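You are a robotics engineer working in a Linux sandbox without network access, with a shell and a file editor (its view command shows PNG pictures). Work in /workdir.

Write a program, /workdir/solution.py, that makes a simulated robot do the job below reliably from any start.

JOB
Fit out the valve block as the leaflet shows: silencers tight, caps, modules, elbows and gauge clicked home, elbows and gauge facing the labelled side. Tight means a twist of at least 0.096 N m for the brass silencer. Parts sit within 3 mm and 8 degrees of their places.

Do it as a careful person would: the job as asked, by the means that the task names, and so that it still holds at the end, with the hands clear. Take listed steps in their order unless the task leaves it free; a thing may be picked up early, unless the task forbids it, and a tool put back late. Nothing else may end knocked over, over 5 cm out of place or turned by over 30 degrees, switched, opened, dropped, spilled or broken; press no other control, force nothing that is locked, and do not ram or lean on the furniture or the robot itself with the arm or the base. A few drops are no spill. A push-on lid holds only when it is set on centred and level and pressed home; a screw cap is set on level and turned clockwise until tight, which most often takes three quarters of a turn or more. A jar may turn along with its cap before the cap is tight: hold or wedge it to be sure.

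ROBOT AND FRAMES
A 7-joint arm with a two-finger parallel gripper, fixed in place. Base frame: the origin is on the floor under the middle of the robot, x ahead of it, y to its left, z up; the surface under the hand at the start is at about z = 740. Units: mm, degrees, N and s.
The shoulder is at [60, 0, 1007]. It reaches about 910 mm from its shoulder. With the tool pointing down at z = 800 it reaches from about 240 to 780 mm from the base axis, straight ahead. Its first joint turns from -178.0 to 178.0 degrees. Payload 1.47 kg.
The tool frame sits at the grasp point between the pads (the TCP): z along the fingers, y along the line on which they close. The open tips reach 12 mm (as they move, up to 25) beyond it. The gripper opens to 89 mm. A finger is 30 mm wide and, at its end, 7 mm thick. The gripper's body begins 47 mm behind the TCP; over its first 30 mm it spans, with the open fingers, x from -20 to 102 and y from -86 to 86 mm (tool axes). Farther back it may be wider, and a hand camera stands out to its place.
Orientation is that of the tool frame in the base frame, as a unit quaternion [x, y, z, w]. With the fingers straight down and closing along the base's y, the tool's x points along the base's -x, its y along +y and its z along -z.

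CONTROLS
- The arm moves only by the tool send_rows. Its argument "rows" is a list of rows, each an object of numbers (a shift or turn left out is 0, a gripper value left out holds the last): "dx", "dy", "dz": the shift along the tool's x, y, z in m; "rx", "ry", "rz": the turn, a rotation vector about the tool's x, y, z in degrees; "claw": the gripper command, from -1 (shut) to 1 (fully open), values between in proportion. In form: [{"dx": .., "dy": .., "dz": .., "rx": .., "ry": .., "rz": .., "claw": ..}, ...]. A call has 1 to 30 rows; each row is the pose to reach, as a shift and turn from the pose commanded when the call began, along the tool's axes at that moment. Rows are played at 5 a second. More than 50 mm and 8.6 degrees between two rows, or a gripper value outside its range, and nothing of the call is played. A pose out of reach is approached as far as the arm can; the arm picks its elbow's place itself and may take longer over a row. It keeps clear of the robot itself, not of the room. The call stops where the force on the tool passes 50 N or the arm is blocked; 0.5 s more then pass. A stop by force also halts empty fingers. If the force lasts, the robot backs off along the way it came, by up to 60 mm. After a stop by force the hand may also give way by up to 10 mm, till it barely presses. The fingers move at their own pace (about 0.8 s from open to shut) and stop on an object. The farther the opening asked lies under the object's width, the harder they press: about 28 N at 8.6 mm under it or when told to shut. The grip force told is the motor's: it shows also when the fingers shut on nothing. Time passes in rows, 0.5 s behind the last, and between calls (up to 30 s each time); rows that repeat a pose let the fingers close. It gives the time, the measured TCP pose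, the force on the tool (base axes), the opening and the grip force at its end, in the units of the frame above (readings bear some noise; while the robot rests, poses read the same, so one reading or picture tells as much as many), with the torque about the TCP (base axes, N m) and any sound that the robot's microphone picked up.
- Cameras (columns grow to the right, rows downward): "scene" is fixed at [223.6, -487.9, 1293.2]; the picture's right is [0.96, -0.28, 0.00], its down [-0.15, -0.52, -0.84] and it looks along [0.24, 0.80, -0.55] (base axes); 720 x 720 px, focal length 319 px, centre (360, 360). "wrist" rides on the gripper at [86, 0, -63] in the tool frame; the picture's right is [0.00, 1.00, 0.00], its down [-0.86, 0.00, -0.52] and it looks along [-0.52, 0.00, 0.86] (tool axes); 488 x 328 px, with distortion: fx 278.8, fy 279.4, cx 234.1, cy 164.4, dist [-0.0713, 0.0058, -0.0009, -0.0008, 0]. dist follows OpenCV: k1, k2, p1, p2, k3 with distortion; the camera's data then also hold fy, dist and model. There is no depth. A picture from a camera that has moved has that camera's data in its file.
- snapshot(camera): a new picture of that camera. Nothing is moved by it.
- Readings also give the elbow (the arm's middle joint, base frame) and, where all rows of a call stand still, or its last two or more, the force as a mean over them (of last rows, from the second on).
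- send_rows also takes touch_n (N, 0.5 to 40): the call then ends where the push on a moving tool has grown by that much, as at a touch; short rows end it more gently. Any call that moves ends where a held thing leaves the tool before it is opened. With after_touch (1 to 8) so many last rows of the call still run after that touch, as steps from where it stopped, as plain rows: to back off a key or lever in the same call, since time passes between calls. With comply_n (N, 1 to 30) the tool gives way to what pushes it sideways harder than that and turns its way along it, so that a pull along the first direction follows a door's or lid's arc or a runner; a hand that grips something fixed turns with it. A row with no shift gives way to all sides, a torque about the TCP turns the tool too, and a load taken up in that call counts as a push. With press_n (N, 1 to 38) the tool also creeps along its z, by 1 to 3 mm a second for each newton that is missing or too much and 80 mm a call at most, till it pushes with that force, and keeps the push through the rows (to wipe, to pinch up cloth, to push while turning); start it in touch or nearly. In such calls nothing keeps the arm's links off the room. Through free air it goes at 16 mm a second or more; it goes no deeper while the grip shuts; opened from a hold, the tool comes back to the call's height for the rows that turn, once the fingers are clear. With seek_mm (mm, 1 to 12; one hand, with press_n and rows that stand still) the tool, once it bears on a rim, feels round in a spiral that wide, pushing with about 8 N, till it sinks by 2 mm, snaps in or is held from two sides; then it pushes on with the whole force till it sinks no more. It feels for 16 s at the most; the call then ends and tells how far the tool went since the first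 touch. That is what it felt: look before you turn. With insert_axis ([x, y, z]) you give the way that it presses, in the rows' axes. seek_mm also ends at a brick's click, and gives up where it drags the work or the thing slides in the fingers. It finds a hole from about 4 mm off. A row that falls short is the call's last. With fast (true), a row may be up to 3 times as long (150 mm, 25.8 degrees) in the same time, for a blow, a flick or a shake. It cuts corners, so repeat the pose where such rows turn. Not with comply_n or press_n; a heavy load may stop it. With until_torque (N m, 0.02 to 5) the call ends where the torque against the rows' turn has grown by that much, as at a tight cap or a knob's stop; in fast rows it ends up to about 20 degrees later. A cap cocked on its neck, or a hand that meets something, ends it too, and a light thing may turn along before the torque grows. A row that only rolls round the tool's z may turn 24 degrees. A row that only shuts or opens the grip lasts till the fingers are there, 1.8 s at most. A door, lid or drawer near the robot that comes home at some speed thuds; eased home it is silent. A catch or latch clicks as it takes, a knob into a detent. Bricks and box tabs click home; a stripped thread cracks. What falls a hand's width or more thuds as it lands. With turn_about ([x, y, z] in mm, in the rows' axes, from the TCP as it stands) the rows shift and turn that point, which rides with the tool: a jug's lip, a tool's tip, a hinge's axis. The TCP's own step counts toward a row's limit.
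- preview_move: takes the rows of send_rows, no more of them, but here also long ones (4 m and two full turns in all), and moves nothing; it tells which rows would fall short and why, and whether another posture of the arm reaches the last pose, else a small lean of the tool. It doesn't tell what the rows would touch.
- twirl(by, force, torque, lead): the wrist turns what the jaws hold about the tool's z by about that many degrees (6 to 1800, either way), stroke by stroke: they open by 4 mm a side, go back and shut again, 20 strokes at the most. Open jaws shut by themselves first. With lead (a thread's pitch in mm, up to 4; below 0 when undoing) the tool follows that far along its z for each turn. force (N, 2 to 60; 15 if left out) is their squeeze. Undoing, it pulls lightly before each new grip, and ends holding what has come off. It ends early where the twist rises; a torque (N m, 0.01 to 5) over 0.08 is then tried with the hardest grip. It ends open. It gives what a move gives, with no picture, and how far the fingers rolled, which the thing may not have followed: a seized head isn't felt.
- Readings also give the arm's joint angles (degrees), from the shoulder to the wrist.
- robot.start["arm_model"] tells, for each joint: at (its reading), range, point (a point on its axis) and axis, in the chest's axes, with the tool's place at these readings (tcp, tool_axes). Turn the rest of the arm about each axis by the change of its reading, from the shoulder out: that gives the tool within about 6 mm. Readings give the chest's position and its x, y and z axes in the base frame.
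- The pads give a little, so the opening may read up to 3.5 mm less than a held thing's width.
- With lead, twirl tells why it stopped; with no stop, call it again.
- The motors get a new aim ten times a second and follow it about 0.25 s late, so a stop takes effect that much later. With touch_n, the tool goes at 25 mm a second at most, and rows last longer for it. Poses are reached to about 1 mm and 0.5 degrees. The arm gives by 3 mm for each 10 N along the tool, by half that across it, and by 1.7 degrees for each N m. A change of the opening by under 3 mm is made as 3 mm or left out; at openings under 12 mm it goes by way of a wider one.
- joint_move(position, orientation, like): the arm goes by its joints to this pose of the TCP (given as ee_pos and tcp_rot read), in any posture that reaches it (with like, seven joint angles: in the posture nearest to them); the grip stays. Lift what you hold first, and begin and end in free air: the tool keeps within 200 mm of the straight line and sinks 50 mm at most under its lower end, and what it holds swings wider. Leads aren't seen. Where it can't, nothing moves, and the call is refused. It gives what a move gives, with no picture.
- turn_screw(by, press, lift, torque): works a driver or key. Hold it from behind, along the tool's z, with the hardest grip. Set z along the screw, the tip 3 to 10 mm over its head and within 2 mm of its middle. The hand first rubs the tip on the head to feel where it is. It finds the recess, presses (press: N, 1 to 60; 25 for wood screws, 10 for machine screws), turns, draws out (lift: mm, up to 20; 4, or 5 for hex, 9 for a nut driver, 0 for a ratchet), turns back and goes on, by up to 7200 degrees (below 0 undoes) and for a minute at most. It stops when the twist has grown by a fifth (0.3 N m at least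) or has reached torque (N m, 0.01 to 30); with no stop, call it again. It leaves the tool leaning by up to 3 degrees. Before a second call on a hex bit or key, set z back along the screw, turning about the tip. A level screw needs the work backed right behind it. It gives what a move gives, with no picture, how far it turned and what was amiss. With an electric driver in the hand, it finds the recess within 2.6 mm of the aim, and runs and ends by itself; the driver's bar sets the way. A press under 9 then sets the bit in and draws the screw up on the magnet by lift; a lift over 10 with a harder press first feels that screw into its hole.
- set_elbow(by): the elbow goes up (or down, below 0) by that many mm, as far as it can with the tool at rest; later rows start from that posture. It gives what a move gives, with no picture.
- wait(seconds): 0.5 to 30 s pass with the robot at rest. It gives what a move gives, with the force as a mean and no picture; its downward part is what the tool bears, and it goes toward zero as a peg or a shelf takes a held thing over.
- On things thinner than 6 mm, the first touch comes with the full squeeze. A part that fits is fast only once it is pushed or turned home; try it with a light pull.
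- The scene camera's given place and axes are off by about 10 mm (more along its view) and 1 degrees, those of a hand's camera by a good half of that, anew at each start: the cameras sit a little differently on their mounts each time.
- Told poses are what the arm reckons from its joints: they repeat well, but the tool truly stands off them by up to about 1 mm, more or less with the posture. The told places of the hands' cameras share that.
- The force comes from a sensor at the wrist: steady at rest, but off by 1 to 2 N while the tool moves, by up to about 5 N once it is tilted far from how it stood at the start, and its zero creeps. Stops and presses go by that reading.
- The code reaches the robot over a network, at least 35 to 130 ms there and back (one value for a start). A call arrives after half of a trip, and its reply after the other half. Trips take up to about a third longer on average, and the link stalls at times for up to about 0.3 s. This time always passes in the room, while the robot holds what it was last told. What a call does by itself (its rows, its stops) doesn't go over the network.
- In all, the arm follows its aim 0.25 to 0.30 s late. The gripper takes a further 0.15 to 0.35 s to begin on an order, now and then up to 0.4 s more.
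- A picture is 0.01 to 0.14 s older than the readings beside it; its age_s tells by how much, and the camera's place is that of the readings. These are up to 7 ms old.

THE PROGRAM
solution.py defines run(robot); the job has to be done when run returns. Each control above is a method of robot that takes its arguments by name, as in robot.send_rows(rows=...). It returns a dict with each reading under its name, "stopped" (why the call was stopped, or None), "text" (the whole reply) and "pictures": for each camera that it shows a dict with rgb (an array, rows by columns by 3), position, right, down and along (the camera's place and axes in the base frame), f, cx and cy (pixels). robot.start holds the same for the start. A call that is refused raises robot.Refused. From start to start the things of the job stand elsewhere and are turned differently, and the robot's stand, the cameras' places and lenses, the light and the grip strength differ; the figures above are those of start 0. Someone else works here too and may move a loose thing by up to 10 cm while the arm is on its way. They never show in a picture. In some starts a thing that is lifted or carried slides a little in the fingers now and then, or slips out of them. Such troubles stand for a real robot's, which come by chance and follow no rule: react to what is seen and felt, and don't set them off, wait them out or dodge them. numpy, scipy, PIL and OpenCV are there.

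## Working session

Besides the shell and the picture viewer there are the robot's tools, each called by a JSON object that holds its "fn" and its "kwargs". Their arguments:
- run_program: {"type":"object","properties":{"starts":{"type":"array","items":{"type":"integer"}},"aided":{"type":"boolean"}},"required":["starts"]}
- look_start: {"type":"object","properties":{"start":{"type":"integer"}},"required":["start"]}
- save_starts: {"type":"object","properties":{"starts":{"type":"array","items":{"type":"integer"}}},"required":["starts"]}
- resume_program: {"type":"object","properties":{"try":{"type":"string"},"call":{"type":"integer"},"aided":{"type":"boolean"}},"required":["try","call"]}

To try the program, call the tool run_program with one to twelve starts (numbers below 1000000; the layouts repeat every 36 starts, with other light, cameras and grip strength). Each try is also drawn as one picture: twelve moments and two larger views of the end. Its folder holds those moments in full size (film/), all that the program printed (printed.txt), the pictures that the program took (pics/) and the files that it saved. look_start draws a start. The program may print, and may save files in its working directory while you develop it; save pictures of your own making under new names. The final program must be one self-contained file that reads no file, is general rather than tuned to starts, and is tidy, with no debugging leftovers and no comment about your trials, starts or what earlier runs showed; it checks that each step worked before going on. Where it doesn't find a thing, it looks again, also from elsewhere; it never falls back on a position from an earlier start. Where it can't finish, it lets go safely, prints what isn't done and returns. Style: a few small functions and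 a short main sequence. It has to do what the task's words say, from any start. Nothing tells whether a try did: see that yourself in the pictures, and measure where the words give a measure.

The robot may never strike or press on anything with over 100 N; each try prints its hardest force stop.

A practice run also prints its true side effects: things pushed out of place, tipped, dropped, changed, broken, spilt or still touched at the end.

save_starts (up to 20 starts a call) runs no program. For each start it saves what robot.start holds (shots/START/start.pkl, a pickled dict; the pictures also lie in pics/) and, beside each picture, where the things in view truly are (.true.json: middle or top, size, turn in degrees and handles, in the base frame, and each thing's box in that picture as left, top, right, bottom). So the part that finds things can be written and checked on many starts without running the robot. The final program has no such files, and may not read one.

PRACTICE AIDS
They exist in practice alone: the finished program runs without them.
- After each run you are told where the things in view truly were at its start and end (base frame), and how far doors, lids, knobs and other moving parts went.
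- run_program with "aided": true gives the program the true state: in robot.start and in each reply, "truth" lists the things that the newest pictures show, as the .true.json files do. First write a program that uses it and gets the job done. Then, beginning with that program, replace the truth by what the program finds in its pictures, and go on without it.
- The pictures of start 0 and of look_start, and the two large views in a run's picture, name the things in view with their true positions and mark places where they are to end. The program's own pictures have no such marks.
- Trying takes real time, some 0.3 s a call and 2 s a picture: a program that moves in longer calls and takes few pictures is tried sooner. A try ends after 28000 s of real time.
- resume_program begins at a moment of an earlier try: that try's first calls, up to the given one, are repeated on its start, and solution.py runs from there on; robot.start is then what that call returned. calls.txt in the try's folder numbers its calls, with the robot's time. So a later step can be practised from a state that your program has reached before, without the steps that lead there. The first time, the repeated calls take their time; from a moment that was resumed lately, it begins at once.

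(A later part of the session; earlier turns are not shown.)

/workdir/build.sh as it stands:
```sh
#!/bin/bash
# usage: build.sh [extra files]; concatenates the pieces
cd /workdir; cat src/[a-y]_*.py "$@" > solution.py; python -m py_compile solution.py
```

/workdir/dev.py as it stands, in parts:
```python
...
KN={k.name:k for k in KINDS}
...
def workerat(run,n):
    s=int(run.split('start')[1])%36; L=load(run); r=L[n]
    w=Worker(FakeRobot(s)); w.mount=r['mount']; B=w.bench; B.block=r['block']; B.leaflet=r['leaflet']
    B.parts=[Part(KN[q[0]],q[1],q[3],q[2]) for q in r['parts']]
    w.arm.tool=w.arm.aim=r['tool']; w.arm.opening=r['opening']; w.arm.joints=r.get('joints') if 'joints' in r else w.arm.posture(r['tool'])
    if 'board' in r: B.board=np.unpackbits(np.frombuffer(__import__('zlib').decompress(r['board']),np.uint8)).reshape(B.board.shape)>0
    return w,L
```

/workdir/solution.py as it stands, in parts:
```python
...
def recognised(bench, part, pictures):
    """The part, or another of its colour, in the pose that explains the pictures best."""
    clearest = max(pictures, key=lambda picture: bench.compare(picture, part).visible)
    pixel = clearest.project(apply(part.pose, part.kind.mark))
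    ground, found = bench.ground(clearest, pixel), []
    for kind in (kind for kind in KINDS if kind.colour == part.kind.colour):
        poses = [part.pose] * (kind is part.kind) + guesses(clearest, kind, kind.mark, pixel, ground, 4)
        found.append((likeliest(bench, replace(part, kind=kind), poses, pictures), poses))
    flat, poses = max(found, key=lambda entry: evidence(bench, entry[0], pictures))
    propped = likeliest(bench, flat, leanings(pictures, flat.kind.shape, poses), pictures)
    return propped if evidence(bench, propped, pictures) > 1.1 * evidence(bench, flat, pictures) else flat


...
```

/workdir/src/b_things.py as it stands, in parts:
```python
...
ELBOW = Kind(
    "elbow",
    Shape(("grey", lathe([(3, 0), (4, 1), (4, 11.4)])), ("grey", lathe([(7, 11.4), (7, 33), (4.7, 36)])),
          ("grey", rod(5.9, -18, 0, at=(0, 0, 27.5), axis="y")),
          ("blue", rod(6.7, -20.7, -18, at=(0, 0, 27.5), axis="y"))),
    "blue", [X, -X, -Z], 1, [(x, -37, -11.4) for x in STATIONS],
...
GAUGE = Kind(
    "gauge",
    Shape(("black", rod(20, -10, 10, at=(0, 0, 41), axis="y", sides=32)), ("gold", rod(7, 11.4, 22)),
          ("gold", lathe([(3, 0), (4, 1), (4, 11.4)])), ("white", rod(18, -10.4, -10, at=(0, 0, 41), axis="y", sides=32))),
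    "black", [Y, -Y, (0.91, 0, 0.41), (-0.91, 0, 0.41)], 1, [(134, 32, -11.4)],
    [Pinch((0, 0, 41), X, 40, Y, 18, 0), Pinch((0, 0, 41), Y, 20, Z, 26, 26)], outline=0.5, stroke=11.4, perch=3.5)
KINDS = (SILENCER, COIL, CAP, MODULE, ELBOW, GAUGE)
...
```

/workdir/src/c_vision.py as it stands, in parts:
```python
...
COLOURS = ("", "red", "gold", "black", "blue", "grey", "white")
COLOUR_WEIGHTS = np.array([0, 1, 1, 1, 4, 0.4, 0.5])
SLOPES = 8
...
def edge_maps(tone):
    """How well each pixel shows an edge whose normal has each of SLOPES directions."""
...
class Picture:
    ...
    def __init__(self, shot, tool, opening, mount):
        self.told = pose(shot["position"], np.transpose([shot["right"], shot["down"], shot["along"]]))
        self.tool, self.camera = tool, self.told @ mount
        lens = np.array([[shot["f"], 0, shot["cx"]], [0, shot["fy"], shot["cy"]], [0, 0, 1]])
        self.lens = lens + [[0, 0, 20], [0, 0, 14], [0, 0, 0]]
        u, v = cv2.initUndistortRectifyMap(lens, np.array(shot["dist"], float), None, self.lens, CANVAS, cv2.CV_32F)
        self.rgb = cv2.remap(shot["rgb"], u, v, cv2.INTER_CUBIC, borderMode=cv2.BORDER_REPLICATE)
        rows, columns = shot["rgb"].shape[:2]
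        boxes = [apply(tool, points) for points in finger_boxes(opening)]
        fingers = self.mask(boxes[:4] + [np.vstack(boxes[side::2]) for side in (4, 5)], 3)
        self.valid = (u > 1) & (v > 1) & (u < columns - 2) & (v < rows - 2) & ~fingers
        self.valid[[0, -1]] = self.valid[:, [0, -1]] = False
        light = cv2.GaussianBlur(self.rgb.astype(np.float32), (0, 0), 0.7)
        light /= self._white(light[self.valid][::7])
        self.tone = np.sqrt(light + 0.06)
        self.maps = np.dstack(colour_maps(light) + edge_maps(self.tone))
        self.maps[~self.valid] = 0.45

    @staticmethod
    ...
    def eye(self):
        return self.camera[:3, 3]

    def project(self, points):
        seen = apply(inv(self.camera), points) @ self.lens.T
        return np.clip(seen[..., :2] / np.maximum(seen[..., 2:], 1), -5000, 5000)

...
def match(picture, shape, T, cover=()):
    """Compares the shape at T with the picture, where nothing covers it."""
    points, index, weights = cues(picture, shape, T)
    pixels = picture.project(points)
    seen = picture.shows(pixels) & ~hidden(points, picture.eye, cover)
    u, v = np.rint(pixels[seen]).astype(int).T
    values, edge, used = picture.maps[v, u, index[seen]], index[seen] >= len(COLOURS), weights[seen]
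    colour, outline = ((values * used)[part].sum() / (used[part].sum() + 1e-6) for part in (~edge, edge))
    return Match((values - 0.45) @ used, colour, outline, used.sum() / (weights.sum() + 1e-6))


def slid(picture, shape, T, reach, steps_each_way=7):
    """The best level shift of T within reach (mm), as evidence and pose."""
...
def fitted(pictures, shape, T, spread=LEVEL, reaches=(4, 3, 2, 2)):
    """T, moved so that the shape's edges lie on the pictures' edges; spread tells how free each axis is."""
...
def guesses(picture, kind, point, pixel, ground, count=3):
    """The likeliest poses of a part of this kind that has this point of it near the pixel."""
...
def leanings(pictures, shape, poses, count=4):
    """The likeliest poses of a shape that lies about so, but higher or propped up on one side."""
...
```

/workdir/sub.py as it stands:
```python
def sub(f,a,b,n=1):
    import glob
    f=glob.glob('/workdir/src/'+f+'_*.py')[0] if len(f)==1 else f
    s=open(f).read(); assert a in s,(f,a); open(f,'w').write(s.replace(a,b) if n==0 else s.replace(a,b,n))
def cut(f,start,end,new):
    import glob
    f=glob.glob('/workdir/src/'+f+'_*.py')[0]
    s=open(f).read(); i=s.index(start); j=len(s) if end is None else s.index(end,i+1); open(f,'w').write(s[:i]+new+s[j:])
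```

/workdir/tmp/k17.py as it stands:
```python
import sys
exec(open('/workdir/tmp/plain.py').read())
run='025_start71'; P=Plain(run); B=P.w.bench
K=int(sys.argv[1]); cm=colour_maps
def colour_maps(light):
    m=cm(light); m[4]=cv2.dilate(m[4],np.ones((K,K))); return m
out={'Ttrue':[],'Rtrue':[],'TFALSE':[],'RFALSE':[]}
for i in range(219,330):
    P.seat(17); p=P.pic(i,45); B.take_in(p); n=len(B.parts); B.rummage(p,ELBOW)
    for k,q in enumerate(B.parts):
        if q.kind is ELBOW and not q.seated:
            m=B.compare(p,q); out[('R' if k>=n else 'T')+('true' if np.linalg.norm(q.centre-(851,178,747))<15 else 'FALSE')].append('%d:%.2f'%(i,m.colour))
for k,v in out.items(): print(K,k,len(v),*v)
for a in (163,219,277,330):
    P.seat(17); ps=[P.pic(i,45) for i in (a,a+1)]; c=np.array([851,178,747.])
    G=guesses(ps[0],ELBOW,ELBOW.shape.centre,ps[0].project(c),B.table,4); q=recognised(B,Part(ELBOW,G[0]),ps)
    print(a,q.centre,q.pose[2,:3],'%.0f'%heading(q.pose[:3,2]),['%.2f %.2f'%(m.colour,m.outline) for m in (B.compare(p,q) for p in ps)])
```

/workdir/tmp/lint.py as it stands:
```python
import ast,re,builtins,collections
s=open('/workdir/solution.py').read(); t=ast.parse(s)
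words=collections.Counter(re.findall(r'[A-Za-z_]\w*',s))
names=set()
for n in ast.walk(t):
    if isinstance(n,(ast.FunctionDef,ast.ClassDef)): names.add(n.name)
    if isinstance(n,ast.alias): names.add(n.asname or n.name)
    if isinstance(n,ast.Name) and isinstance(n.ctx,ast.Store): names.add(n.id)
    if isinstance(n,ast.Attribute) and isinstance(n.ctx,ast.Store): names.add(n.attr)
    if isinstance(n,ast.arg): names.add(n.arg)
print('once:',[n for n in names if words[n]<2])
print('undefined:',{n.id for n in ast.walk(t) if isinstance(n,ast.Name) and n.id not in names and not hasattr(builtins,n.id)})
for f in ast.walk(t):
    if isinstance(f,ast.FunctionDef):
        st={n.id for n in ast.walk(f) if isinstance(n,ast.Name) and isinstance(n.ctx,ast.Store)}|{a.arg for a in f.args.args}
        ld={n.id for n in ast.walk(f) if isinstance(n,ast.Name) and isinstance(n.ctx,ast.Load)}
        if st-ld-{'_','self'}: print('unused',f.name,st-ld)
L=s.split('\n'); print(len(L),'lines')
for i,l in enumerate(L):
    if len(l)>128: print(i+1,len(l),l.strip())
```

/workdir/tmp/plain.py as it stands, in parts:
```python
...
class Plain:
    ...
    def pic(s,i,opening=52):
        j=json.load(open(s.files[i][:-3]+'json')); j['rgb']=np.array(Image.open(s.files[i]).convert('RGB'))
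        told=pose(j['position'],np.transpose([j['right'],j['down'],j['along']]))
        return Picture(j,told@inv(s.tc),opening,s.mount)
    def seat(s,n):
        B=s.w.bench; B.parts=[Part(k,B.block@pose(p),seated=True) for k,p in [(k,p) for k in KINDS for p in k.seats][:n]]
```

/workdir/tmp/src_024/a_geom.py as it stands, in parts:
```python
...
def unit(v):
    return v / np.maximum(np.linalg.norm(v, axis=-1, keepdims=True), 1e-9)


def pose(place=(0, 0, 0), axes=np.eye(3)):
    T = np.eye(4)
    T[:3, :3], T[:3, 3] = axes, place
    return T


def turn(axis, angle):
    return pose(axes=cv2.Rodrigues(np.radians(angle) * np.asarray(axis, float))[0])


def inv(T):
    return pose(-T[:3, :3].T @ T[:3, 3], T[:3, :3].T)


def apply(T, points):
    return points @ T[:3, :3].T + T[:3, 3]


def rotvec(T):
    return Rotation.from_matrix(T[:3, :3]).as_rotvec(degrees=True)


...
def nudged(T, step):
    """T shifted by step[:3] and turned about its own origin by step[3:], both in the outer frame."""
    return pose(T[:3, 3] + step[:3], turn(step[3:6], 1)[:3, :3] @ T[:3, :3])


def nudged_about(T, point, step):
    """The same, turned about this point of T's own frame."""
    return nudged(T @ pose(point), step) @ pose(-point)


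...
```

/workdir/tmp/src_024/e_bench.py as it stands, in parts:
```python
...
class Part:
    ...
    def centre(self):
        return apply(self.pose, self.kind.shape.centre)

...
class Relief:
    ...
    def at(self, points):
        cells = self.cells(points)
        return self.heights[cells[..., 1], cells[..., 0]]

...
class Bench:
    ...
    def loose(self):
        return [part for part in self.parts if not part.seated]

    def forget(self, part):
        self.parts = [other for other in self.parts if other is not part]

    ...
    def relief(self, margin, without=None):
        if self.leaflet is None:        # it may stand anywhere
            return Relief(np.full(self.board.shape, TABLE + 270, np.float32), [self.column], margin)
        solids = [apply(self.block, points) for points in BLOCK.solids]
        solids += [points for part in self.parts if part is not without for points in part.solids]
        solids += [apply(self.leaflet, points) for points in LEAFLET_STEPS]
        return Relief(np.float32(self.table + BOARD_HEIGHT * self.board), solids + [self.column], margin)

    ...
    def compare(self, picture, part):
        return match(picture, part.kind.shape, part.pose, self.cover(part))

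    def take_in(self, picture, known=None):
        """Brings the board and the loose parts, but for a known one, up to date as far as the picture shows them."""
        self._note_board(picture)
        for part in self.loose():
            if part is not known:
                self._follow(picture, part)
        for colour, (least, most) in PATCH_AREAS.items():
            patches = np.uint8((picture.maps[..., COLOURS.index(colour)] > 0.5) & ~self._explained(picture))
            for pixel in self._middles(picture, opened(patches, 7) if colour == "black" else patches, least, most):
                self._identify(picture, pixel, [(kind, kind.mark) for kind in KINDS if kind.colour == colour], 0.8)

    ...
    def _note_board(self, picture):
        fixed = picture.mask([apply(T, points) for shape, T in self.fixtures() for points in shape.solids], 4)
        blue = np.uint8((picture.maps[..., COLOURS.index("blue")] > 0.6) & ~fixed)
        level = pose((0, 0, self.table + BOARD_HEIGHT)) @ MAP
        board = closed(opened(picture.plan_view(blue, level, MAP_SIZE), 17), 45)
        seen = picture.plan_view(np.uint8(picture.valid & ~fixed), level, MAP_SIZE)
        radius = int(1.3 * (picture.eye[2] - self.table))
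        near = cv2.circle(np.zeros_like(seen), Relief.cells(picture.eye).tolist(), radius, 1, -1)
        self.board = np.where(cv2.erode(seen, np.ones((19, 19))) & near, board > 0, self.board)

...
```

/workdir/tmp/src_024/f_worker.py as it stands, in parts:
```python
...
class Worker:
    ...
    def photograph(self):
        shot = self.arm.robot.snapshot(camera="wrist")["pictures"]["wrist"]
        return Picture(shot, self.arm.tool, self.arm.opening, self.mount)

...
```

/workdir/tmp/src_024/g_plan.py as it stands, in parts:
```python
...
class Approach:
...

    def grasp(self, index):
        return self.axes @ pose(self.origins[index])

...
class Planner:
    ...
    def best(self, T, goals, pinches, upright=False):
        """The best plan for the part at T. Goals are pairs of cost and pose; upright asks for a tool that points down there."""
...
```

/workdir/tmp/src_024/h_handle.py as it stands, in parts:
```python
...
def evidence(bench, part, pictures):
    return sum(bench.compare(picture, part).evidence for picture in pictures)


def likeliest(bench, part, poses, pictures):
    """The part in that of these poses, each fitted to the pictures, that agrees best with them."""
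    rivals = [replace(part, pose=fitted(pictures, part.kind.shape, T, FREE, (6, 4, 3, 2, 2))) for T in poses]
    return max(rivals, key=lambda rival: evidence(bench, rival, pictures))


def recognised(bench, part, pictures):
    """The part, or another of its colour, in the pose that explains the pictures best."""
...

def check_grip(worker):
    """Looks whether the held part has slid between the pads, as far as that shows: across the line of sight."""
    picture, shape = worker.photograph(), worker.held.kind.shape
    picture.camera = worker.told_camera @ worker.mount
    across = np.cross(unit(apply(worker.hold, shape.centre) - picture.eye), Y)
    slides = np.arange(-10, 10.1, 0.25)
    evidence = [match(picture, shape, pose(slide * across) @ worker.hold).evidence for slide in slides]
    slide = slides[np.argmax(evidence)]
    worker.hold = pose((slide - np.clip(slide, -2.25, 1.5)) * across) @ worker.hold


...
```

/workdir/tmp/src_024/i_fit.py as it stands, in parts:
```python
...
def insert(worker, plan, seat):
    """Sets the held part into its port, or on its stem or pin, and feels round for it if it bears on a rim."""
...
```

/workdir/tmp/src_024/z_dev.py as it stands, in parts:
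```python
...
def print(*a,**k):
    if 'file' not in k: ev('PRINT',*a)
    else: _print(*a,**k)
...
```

```bash
cd /workdir && cat > tmp/e27.py <<'E'
from sub import *
sub('c','''        self.maps = np.dstack(colour_maps(light) + edge_maps(self.tone))
        self.maps[~self.valid] = 0.45
''','''        colours = dict(zip(COLOURS, colour_maps(light)))
        self.colours = {name: shares * self.valid for name, shares in colours.items()}
        colours["blue"] = cv2.dilate(colours["blue"], np.ones((5, 5)))      # an elbow's collar shows as a thin line
        self.maps = np.dstack([*colours.values(), *edge_maps(self.tone)])
        self.maps[~self.valid] = 0.45
''')
sub('e','(picture.maps[..., COLOURS.index(colour)] > 0.5)','(picture.colours[colour] > 0.5)')
sub('e','(picture.maps[..., COLOURS.index("blue")] > 0.6)','(picture.colours["blue"] > 0.6)')
cut('h','def check_grip','def grasp','''def likeliest_step(picture, shape, moved, steps):
    """The step for which the shape, at the pose that it leads to, agrees best with the picture; small ones are preferred."""
    return max(steps, key=lambda step: match(picture, shape, moved(step)).evidence - abs(step))


def check_grip(worker):
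    """Looks whether the held part has slid between the pads, across the line of sight, or has rolled between them."""
    picture, kind, hold = worker.photograph(), worker.held.kind, worker.hold
    picture.camera = worker.told_camera @ worker.mount
    across = np.cross(unit(apply(hold, kind.shape.centre) - picture.eye), Y)
    slide = likeliest_step(picture, kind.shape, lambda slide: pose(slide * across) @ hold, np.arange(-10, 10.1, 0.25))
    worker.hold = pose((slide - np.clip(slide, -2.25, 1.5)) * across) @ hold
    if kind is GAUGE and abs(hold[1, 1]) < 0.5:     # it is held by its rim
        seen = pose(slide * across) @ hold
        roll = likeliest_step(picture, kind.shape, lambda roll: seen @ rolled(roll), np.arange(-10, 10.1, 0.5))
        worker.hold = worker.hold @ rolled(roll - np.clip(roll, -1, 1))


''')
sub('h','def likeliest_step','''def rolled(angle):
    """The gauge's turn about the middle of its dial."""
    return nudged_about(np.eye(4), GAUGE.mark, np.r_[0, 0, 0, angle * Y])


def likeliest_step''')
E
python -c "import sys; sys.path.insert(0,'.'); exec(open('tmp/e27.py').read())"
cat > tmp/k18.py <<'E'
import sys
exec(open('/workdir/tmp/plain.py').read())
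print(GAUGE.mark)
for run,idx in [a.split(':') for a in sys.argv[1:]]:
    P=Plain(run); B=P.w.bench; seat=B.block@pose(GAUGE.seats[0]); n=len(P.files)
    for i in map(int,idx.split(',')):
        p=P.pic(i,40); best=None
        for yaw in range(-75,76,15):
            for dz in (35,45,55):
                T=seat@pose((0,0,dz))@turn(Z,yaw)
                T=fitted([p],GAUGE.shape,slid(p,GAUGE.shape,T,6)[1],np.array([5,5,5,8,8,8]),(6,4,3,2,2))
                m=match(p,GAUGE.shape,T)
                if best is None or m.evidence>best[0].evidence: best=m,T
        m,T=best; H=inv(p.tool)@T
        # the hold as the program would take it: squared between the pads
        pf=GAUGE.pinches[0].frame; pinch=H@pf
        hold=nudged(pinch,np.r_[0,-pinch[1,3],0,np.degrees(np.cross(pinch[:3,1],np.sign(pinch[1,1])*Y))])@inv(pf)
        w=P.w; w.held=Part(GAUGE,T); w.hold=hold; w.told_camera=P.tc; w.photograph=lambda:p
        check_grip(w)
        ev=[match(p,GAUGE.shape,hold@rolled(r)).evidence for r in range(-10,11,2)]
        print(run,i,'seen tip y %.1f'%H[1,3],'roll %.1f'%np.degrees(np.arcsin(H[1,2])),'| after check: tip y %.1f'%w.hold[1,3],'roll %.1f'%np.degrees(np.arcsin(w.hold[1,2])),'slide %.1f'%np.linalg.norm(apply(w.hold,GAUGE.mark)-apply(hold,GAUGE.mark)),np.int32(np.array(ev)-max(ev)),flush=True)
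E
(timeout 500 python tmp/k18.py 025_start47:-6 025_start48:-6 025_start50:-6 025_start51:-6 025_start52:-6 > tmp/o1.txt 2>&1 &) ; timeout 500 python tmp/k18.py 025_start60:180,188,200,212 025_start58:-18,-6 025_start70:-6 021_start28:-19; sleep 10; cat tmp/o1.txt
```

```text
[-0.03  0.05 40.93]
025_start60 180 seen tip y -4.0 roll 4.8 | after check: tip y -3.6 roll 5.0 slide 0.0 [-407 -377 -364 -355 -306 -287 -225 -108    0 -107 -233]
025_start60 188 seen tip y 3.7 roll -5.4 | after check: tip y 2.5 roll -3.5 slide 0.0 [-236 -148    0   -6 -167 -237 -285 -317 -293 -296 -338]
025_start60 200 seen tip y -6.9 roll 9.6 | after check: tip y -6.4 roll 9.0 slide 0.0 [-395 -377 -388 -358 -340 -323 -295 -282 -199  -58    0]
025_start60 212 seen tip y -3.3 roll 4.4 | after check: tip y -2.9 roll 4.0 slide 0.0 [-348 -314 -304 -308 -290 -251 -134    0  -33 -194 -263]
025_start58 -18 seen tip y 3.7 roll -5.7 | after check: tip y 2.9 roll -4.0 slide 0.0 [-173 -114    0  -17 -123 -237 -285 -293 -266 -287 -316]
025_start58 -6 seen tip y -0.1 roll -1.6 | after check: tip y 0.0 roll -0.0 slide 0.0 [-259 -251 -226 -225  -90    0  -22 -126 -202 -251 -256]
025_start70 -6 seen tip y -2.5 roll 2.8 | after check: tip y -2.1 roll 3.0 slide 0.0 [-282 -300 -279 -252 -199 -160  -38    0  -85 -167 -230]
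021_start28 -19 seen tip y -3.9 roll 4.5 | after check: tip y -3.6 roll 5.0 slide 0.0 [-194 -229 -208 -228 -194 -241 -156  -56    0  -39 -191]
[-0.03  0.05 40.93]
025_start47 -6 seen tip y 0.2 roll -0.6 | after check: tip y -0.0 roll 0.0 slide 0.0 [-100 -105   -7  -26    0    0  -69 -179 -204 -246 -268]
025_start48 -6 seen tip y 0.2 roll -1.7 | after check: tip y 0.0 roll -0.0 slide 0.0 [-312 -218 -221 -237 -163    0  -73 -220 -295 -292 -324]
025_start50 -6 seen tip y 0.0 roll -0.5 | after check: tip y -0.0 roll 0.0 slide 0.0 [-306 -289 -264 -237  -95    0  -70 -189 -248 -289 -289]
025_start51 -6 seen tip y -0.4 roll 0.2 | after check: tip y 0.0 roll -0.0 slide 0.0 [-290 -255 -225 -200  -92    0  -44 -130 -229 -256 -258]
025_start52 -6 seen tip y 0.0 roll -0.8 | after check: tip y 0.0 roll -0.0 slide 0.0 [-188 -160 -160 -114  -42    0  -71 -115 -116 -122 -138]
```

```bash
cd /workdir && cat > tmp/e28.py <<'E'
from sub import *
cut('h','def rolled','def grasp','''def gauge_roll(picture, hold):
    """The turn by which a gauge that is held by its rim has clearly rolled between the pads."""
    def rolled(angle):
        return nudged_about(np.eye(4), GAUGE.mark, np.r_[0, 0, 0, angle * Y])

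    angles = np.arange(-10, 10.1, 0.5)
    angle = angles[np.argmax([match(picture, GAUGE.shape, hold @ rolled(a)).evidence - 5 * abs(a) for a in angles])]
    return rolled(angle - np.clip(angle, -1, 1))


def check_grip(worker):
    """Looks whether the held part has slid between the pads, as far as that shows: across the line of sight."""
    picture, shape, hold = worker.photograph(), worker.held.kind.shape, worker.hold
    picture.camera = worker.told_camera @ worker.mount
    across = np.cross(unit(apply(hold, shape.centre) - picture.eye), Y)
    slides = np.arange(-10, 10.1, 0.25)
    slide = slides[np.argmax([match(picture, shape, pose(s * across) @ hold).evidence for s in slides])]
    if worker.held.kind is GAUGE and abs(hold[1, 1]) < 0.5:
        hold = hold @ gauge_roll(picture, pose(slide * across) @ hold)
    worker.hold = pose((slide - np.clip(slide, -2.25, 1.5)) * across) @ hold


''')
E
python -c "import sys; sys.path.insert(0,'.'); exec(open('tmp/e28.py').read())"
sed -i '/ev=\[match/d; s/,np.int32(np.array(ev)-max(ev))//' tmp/k18.py
cat > tmp/k19.py <<'E'
import sys
exec(open('/workdir/dev.py').read())
def both(r):
    a,b=pic(r),pic(r); a.maps[...,4]=np.where(a.valid,a.colours['blue'],0.45); return a,b
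for run in sys.argv[1:]:
    try: w,L=workerat(run,20)
    except IndexError: continue
    B=w.bench; n=0; lo=[]; 
    for i in range(len(L)-2):
        r=L[i]
        if 'inspect' in r['where'][-3:] and 'inspect' in L[i+1]['where'][-3:] and 'inspect' not in L[i-1]['where'][-3:]:
            B.parts=[Part(KN[q[0]],q[1],q[3],q[2]) for q in r['parts']]; B.board=np.unpackbits(np.frombuffer(__import__('zlib').decompress(r['board']),np.uint8)).reshape(B.board.shape)>0
            if sum(q.seated for q in B.parts)<13: continue
            old,new=zip(both(r),both(L[i+1]))
            part=min(B.loose(),key=lambda q:sum(np.linalg.norm(p.project(q.centre)-p.lens[:2,2]) for p in new))
            if part.kind is not ELBOW: continue
            B.forget(part); a,b=recognised(B,part,old),recognised(B,part,new); n+=1
            ca,cb=(max(B.compare(p,q).colour for p in ps) for q,ps in ((a,old),(b,new))); lo.append((ca,cb))
            ang=np.linalg.norm(rotvec(inv(a.pose)@b.pose))
            if np.linalg.norm(a.centre-b.centre)>0.7 or ang>4: print(' ',run,i,a.centre,b.centre,a.pose[2,:3],b.pose[2,:3],'%.0f deg'%ang,'%.2f %.2f'%(ca,cb),flush=True)
    print(run,n,'least colour old/new',np.min(lo,0) if lo else '',flush=True); del L
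E
ls runs/*/log.pkl | sed 's/runs.//; s/.log.pkl//' | tr '\n' ' '; timeout 200 python tmp/k18.py 025_start60:180,188,200 025_start47:-6
```

```text
004_start2 005_start2 006_start2 007_start2 008_start2 009_start0 009_start6 009_start9 010_start14 010_start6 011_start2 011_start9 012_start2 012_start9 014_start2 014_start5 014_start8 014_start9 015_start0 015_start1 015_start2 015_start3 015_start4 015_start5 015_start8 015_start9 018_start10 018_start11 018_start12 018_start13 018_start14 018_start15 018_start16 018_start17 018_start6 018_start7 019_start18 019_start19 019_start36 019_start37 019_start38 019_start39 019_start40 019_start41 019_start44 019_start45 020_start42 020_start43 020_start46 020_start49 020_start53 [-0.03  0.05 40.93]
025_start60 180 seen tip y -4.0 roll 4.8 | after check: tip y -3.6 roll 5.0 slide 0.0
025_start60 188 seen tip y 3.7 roll -5.4 | after check: tip y 2.5 roll -3.5 slide 0.0
025_start60 200 seen tip y -6.9 roll 9.6 | after check: tip y -6.4 roll 9.0 slide 0.0
025_start47 -6 seen tip y 0.2 roll -0.6 | after check: tip y -0.0 roll 0.0 slide 0.0
```

```bash
cd /workdir && (timeout 560 python tmp/k19.py 018_start1{0,1,2,3,4,5,6,7} 018_start6 018_start7 > tmp/o1.txt 2>&1 &) ; timeout 560 python tmp/k19.py 019_start{18,19,36,37,38,39,40,41,44,45} 020_start{42,43,46,49,53} > tmp/o2.txt 2>&1; sleep 5; cat tmp/o1.txt tmp/o2.txt
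```

```text
  018_start10 156 [679.45 -19.84 745.06] [679.35 -19.74 745.17] [ 1.   -0.01  0.01] [ 0.99 -0.13 -0.05] 8 deg 0.77 0.82
018_start10 7 least colour old/new [0.77 0.82]
018_start11 0 least colour old/new 
018_start12 7 least colour old/new [0.76 0.85]
  018_start13 133 [ 566.27 -190.45  746.02] [ 566.23 -190.13  746.11] [1.   0.01 0.01] [ 0.98 -0.17 -0.01] 11 deg 0.70 0.84
018_start13 7 least colour old/new [0.7  0.84]
018_start14 5 least colour old/new [0.85 0.85]
018_start15 5 least colour old/new [0.87 0.9 ]
018_start16 6 least colour old/new [0.79 0.84]
018_start17 5 least colour old/new [0.84 0.85]
018_start6 6 least colour old/new [0.77 0.82]
018_start7 6 least colour old/new [0.78 0.8 ]
019_start18 9 least colour old/new [0.81 0.83]
019_start19 5 least colour old/new [0.89 0.89]
019_start36 8 least colour old/new [0.82 0.87]
  019_start37 533 [ 342.13 -400.27  745.26] [ 342.68 -400.2   742.7 ] [-1.    0.02 -0.01] [-0.98 -0.03  0.21] 13 deg 0.75 0.84
019_start37 26 least colour old/new [0.73 0.8 ]
019_start38 8 least colour old/new [0.81 0.88]
  019_start39 359 [703.29 169.3  787.24] [703.55 168.17 783.92] [ 0.02 -0.47 -0.88] [-0.31 -0.35 -0.88] 21 deg 0.97 0.98
  019_start39 457 [735.15 116.61 759.97] [736.39 122.79 768.64] [-0.04 -0.49  0.87] [ 0.28 -0.44  0.85] 23 deg 0.83 0.87
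  019_start39 531 [438.19 404.08 781.05] [438.68 403.92 781.04] [ 0.01 -0.    1.  ] [ 0.19 -0.03  0.98] 13 deg 0.88 0.90
  019_start39 605 [439.13 403.59 799.81] [438.58 404.06 780.75] [ 0.15 -0.04 -0.99] [ 0.2  -0.04  0.98] 160 deg 0.83 0.92
  019_start39 679 [438.32 404.48 780.95] [438.65 404.11 781.11] [0. 0. 1.] [ 0.18 -0.02  0.98] 12 deg 0.88 0.91
  019_start39 749 [680.11 249.77 769.27] [679.09 249.3  771.9 ] [-0.11 -0.11  0.99] [-0.17  0.01  0.99] 9 deg 0.82 0.81
  019_start39 827 [437.98 404.33 780.85] [438.42 403.9  780.89] [ 0. -0.  1.] [ 0.19 -0.04  0.98] 12 deg 0.98 0.90
  019_start39 897 [679.8  250.16 769.65] [678.67 249.89 771.8 ] [-0.11 -0.12  0.99] [-0.06  0.01  1.  ] 8 deg 0.83 0.80
019_start39 21 least colour old/new [0.76 0.79]
019_start40 23 least colour old/new [0.71 0.72]
  019_start41 391 [414.43 -55.32 771.84] [393.94 -52.3  745.5 ] [ 0.37 -0.28  0.88] [-1.    0.03 -0.02] 178 deg 1.00 0.81
  019_start41 409 [538.53  66.11 749.43] [538.56  65.91 748.49] [-0.87 -0.47 -0.13] [-0.95 -0.29  0.07] 17 deg 0.91 0.91
019_start41 11 least colour old/new [0.73 0.73]
019_start44 6 least colour old/new [0.8  0.89]
  019_start45 426 [463.65 405.62 752.45] [471.88 408.53 747.13] [-0.49 -0.09  0.87] [ 1.   -0.01  0.01] 137 deg 0.71 0.00
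  019_start45 475 [724.34  98.17 748.96] [726.15  99.7  748.95] [-0.87  0.03  0.48] [-0.87 -0.26  0.42] 21 deg 0.85 0.86
019_start45 21 least colour old/new [0.71 0.  ]
020_start42 0 least colour old/new 
020_start43 0 least colour old/new 
020_start46 0 least colour old/new 
020_start49 0 least colour old/new 
020_start53 0 least colour old/new 
```

```bash
cd /workdir && cp tmp/src_024/c_vision.py tmp/src_024/e_bench.py src/ && cat > tmp/e29.py <<'E'
from sub import *
sub('c','''        self.maps[~self.valid] = 0.45
''','''        self.maps[~self.valid] = 0.45
        self.near_blue = cv2.dilate(self.maps[..., BLUE].copy(), np.ones((5, 5)))
''')
sub('c','''COLOUR_WEIGHTS =''','''BLUE = COLOURS.index("blue")
COLOUR_WEIGHTS =''')
sub('c','''    colour, outline = ((values * used)[part].sum() /''','''    shares = np.where(index[seen] == BLUE, picture.near_blue[v, u], values)     # an elbow's collar is a thin line
    colour, outline = ((shares * used)[part].sum() /''')
sub('e','COLOURS.index("blue")','BLUE')
E
python -c "import sys; sys.path.insert(0,'.'); exec(open('tmp/e29.py').read())"; diff -r src tmp/src_024 | head -60
sed -i '/^K=int/,/^    m=cm/d; s/print(K,k/print(k/; s/range(219,330)/range(int(sys.argv[1]),int(sys.argv[2]))/' tmp/k17.py; head -5 tmp/k17.py
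(timeout 500 python tmp/k17.py 219 275 > tmp/o1.txt 2>&1 &) ; timeout 500 python tmp/k17.py 275 330 > tmp/o2.txt 2>&1; sleep 12; cat tmp/o1.txt; head -4 tmp/o2.txt
```

```text
diff -r src/c_vision.py tmp/src_024/c_vision.py
6d5
< BLUE = COLOURS.index("blue")
66d64
<         self.near_blue = cv2.dilate(self.maps[..., BLUE].copy(), np.ones((5, 5)))
145,146c143
<     shares = np.where(index[seen] == BLUE, picture.near_blue[v, u], values)     # an elbow's collar is a thin line
<     colour, outline = ((shares * used)[part].sum() / (used[part].sum() + 1e-6) for part in (~edge, edge))
---
>     colour, outline = ((values * used)[part].sum() / (used[part].sum() + 1e-6) for part in (~edge, edge))
diff -r src/e_bench.py tmp/src_024/e_bench.py
139c139
<         blue = np.uint8((picture.maps[..., BLUE] > 0.6) & ~fixed)
---
>         blue = np.uint8((picture.maps[..., COLOURS.index("blue")] > 0.6) & ~fixed)
diff -r src/h_handle.py tmp/src_024/h_handle.py
54,63d53
< def gauge_roll(picture, hold):
<     """The turn by which a gauge that is held by its rim has clearly rolled between the pads."""
<     def rolled(angle):
<         return nudged_about(np.eye(4), GAUGE.mark, np.r_[0, 0, 0, angle * Y])
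< 
<     angles = np.arange(-10, 10.1, 0.5)
<     angle = angles[np.argmax([match(picture, GAUGE.shape, hold @ rolled(a)).evidence - 5 * abs(a) for a in angles])]
<     return rolled(angle - np.clip(angle, -1, 1))
< 
< 
66c56
<     picture, shape, hold = worker.photograph(), worker.held.kind.shape, worker.hold
---
>     picture, shape = worker.photograph(), worker.held.kind.shape
68c58
<     across = np.cross(unit(apply(hold, shape.centre) - picture.eye), Y)
---
>     across = np.cross(unit(apply(worker.hold, shape.centre) - picture.eye), Y)
70,73c60,62
<     slide = slides[np.argmax([match(picture, shape, pose(s * across) @ hold).evidence for s in slides])]
<     if worker.held.kind is GAUGE and abs(hold[1, 1]) < 0.5:
<         hold = hold @ gauge_roll(picture, pose(slide * across) @ hold)
<     worker.hold = pose((slide - np.clip(slide, -2.25, 1.5)) * across) @ hold
---
>     evidence = [match(picture, shape, pose(slide * across) @ worker.hold).evidence for slide in slides]
>     slide = slides[np.argmax(evidence)]
>     worker.hold = pose((slide - np.clip(slide, -2.25, 1.5)) * across) @ worker.hold
import sys
exec(open('/workdir/tmp/plain.py').read())
run='025_start71'; P=Plain(run); B=P.w.bench
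out={'Ttrue':[],'Rtrue':[],'TFALSE':[],'RFALSE':[]}
for i in range(int(sys.argv[1]),int(sys.argv[2])):
Ttrue 6 219:0.71 220:0.79 222:0.68 236:0.61 243:0.68 269:0.81
Rtrue 1 242:0.65
TFALSE 0
RFALSE 7 223:0.67 223:0.91 224:0.95 229:0.98 253:0.65 259:0.95 267:0.98
163 [852.64 178.77 746.44] [ 1.   -0.02  0.02] -47 ['0.72 0.48', '0.80 0.44']
219 [853.02 178.9  746.19] [ 1.   -0.01  0.03] -47 ['0.73 0.48', '0.80 0.39']
277 [853.17 178.44 746.26] [0.97 0.16 0.16] -47 ['0.75 0.46', '0.75 0.43']
330 [852.09 178.61 745.94] [ 0.98 -0.17 -0.14] -48 ['0.79 0.43', '0.75 0.44']
Ttrue 6 276:0.79 277:0.78 278:0.80 280:0.60 322:0.67 329:0.78
Rtrue 4 285:0.62 291:0.63 307:0.67 312:0.64
TFALSE 0
RFALSE 13 283:0.79 296:0.71 296:0.68 305:0.83 306:0.85 311:0.62 314:0.88 315:0.61 320:0.81 321:0.99 323:0.99 327:0.80 328:0.60
```

```bash
cd /workdir && cat > tmp/k20.py <<'E'
import sys
exec(open('/workdir/tmp/plain.py').read())
def report(tag,B,part,pictures):
    bench=B
    clearest = max(pictures, key=lambda picture: bench.compare(picture, part).visible)
    pixel = clearest.project(apply(part.pose, part.kind.mark))
    ground, found = bench.ground(clearest, pixel), []
    for kind in (kind for kind in KINDS if kind.colour == part.kind.colour):
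        poses = [part.pose] * (kind is part.kind) + guesses(clearest, kind, kind.mark, pixel, ground, 4)
        found.append((likeliest(bench, replace(part, kind=kind), poses, pictures), poses))
    flat, poses = max(found, key=lambda entry: evidence(bench, entry[0], pictures))
    propped = likeliest(bench, flat, leanings(pictures, flat.kind.shape, poses), pictures)
    a,b=evidence(bench,flat,pictures),evidence(bench,propped,pictures)
    if b>1.1*a:
        rel=bench.relief(25).at(propped.centre)-bench.table if bench.leaflet is not None else -1
        print(tag,flat.kind.name,'flat %.0f propped %.0f gain %.0f'%(a,b,b-a),'z %.0f'%propped.centre[2],flat.pose[2,:3],propped.pose[2,:3],'near %.0f'%rel,flush=True)
for run in sys.argv[1:]:
    if run=='71':
        P=Plain('025_start71'); B=P.w.bench
        for a in (163,219,277,330):
            P.seat(17); ps=[P.pic(i,45) for i in (a,a+1)]; c=np.array([851,178,747.])
            report(f'71 {a}',B,Part(ELBOW,guesses(ps[0],ELBOW,ELBOW.shape.centre,ps[0].project(c),B.table,4)[0]),ps)
        continue
    w,L=workerat(run,20); B=w.bench
    for i in range(len(L)-2):
        r=L[i]
        if 'inspect' in r['where'][-3:] and 'inspect' in L[i+1]['where'][-3:] and 'inspect' not in L[i-1]['where'][-3:]:
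            B.parts=[Part(KN[q[0]],q[1],q[3],q[2]) for q in r['parts']]; B.board=np.unpackbits(np.frombuffer(__import__('zlib').decompress(r['board']),np.uint8)).reshape(B.board.shape)>0
            if sum(q.seated for q in B.parts)<13: continue
            ps=[pic(r),pic(L[i+1])]
            part=min(B.loose(),key=lambda q:sum(np.linalg.norm(p.project(q.centre)-p.lens[:2,2]) for p in ps))
            if part.kind is not ELBOW: continue
            B.forget(part); report(f'{run} {i}',B,part,ps)
    del L
E
(timeout 560 python tmp/k20.py 71 018_start1{0,2,3,4,5,6,7} 018_start6 018_start7 019_start{18,19,36} > tmp/o1.txt 2>&1 &) ; timeout 560 python tmp/k20.py 019_start{37,38,39,40,41,44,45} > tmp/o2.txt 2>&1; sleep 5; cat tmp/o1.txt tmp/o2.txt
```

```text
71 163 elbow flat 20 propped 50 gain 31 z 746 [ 1.   -0.02  0.03] [ 1.   -0.02  0.02] near 0
71 219 elbow flat -40 propped -22 gain 18 z 746 [ 1.   -0.01  0.02] [ 1.   -0.01  0.03] near 0
71 277 elbow flat -28 propped 11 gain 40 z 746 [ 1.   -0.01  0.02] [0.97 0.16 0.16] near 0
71 330 elbow flat 11 propped 81 gain 71 z 746 [ 1.   -0.02  0.02] [ 0.98 -0.17 -0.14] near 0
018_start10 156 elbow flat 257 propped 284 gain 27 z 745 [ 1.   -0.01  0.01] [ 1.   -0.01  0.01] near 0
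019_start39 306 elbow flat 97 propped 945 gain 847 z 759 [ 1.    0.04 -0.05] [ 1.    0.01 -0.  ] near 15
019_start39 359 elbow flat -415 propped -229 gain 186 z 787 [-0.    0.01 -1.  ] [ 0.02 -0.47 -0.88] near 15
019_start39 408 elbow flat -328 propped -201 gain 126 z 746 [-0.01 -0.    1.  ] [-0.03 -0.51  0.86] near 15
019_start39 457 elbow flat -427 propped -188 gain 239 z 760 [0.01 0.02 1.  ] [-0.04 -0.49  0.87] near 15
019_start39 527 elbow flat -170 propped -151 gain 19 z 769 [-0.05 -0.02  1.  ] [-0.11 -0.11  0.99] near 15
019_start39 531 elbow flat -243 propped 617 gain 860 z 781 [-0.04  0.    1.  ] [ 0.01 -0.    1.  ] near 60
019_start39 601 elbow flat -123 propped -121 gain 1 z 769 [-0.06 -0.03  1.  ] [-0.11 -0.11  0.99] near 15
019_start39 605 elbow flat -335 propped 134 gain 469 z 800 [-0.   -0.04  1.  ] [ 0.15 -0.04 -0.99] near 71
019_start39 675 elbow flat -219 propped -134 gain 85 z 769 [-0.06 -0.    1.  ] [-0.11 -0.11  0.99] near 15
019_start39 679 elbow flat -274 propped 311 gain 586 z 781 [-0.07  0.01  1.  ] [0. 0. 1.] near 60
019_start39 749 elbow flat -206 propped -129 gain 77 z 769 [-0.07  0.    1.  ] [-0.11 -0.11  0.99] near 15
019_start39 753 elbow flat -255 propped 691 gain 946 z 781 [-0.07  0.    1.  ] [ 0. -0.  1.] near 60
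019_start39 823 elbow flat -161 propped -156 gain 5 z 769 [-0.04 -0.03  1.  ] [-0.1  -0.12  0.99] near 15
019_start39 827 elbow flat -268 propped 556 gain 824 z 781 [-0.06 -0.    1.  ] [ 0. -0.  1.] near 60
019_start39 897 elbow flat -194 propped -127 gain 66 z 770 [-0.06 -0.03  1.  ] [-0.11 -0.12  0.99] near 15
019_start41 391 elbow flat 205 propped 258 gain 53 z 772 [-1.    0.03 -0.02] [ 0.37 -0.28  0.88] near 15
019_start41 409 elbow flat 240 propped 598 gain 358 z 749 [ 0.   -0.01 -1.  ] [-0.87 -0.47 -0.13] near 35
019_start45 426 elbow flat 13 propped 69 gain 55 z 752 [ 1.   -0.04  0.02] [-0.49 -0.09  0.87] near 35
019_start45 475 elbow flat -43 propped 101 gain 144 z 749 [-1.    0.01 -0.02] [-0.87  0.03  0.48] near 15
```

```bash
cd /workdir && python - <<'E'
from sub import *
sub('h','> 1.1 * evidence(bench, flat, pictures) else flat','> 1.1 * evidence(bench, flat, pictures) + 80 else flat')
E
./build.sh && python tmp/lint.py; awk 'length>130' solution.py | wc -l; cp solution.py tmp/sol_026.py; mkdir -p tmp/src_026 && cp src/* tmp/src_026/; grep -n -i -E "truth|open\(|pickle|start [0-9]|debug" solution.py
```

```text
once: ['run', '__post_init__']
undefined: {'refusal', 'lack', 'setback'}
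1733 lines
0
```

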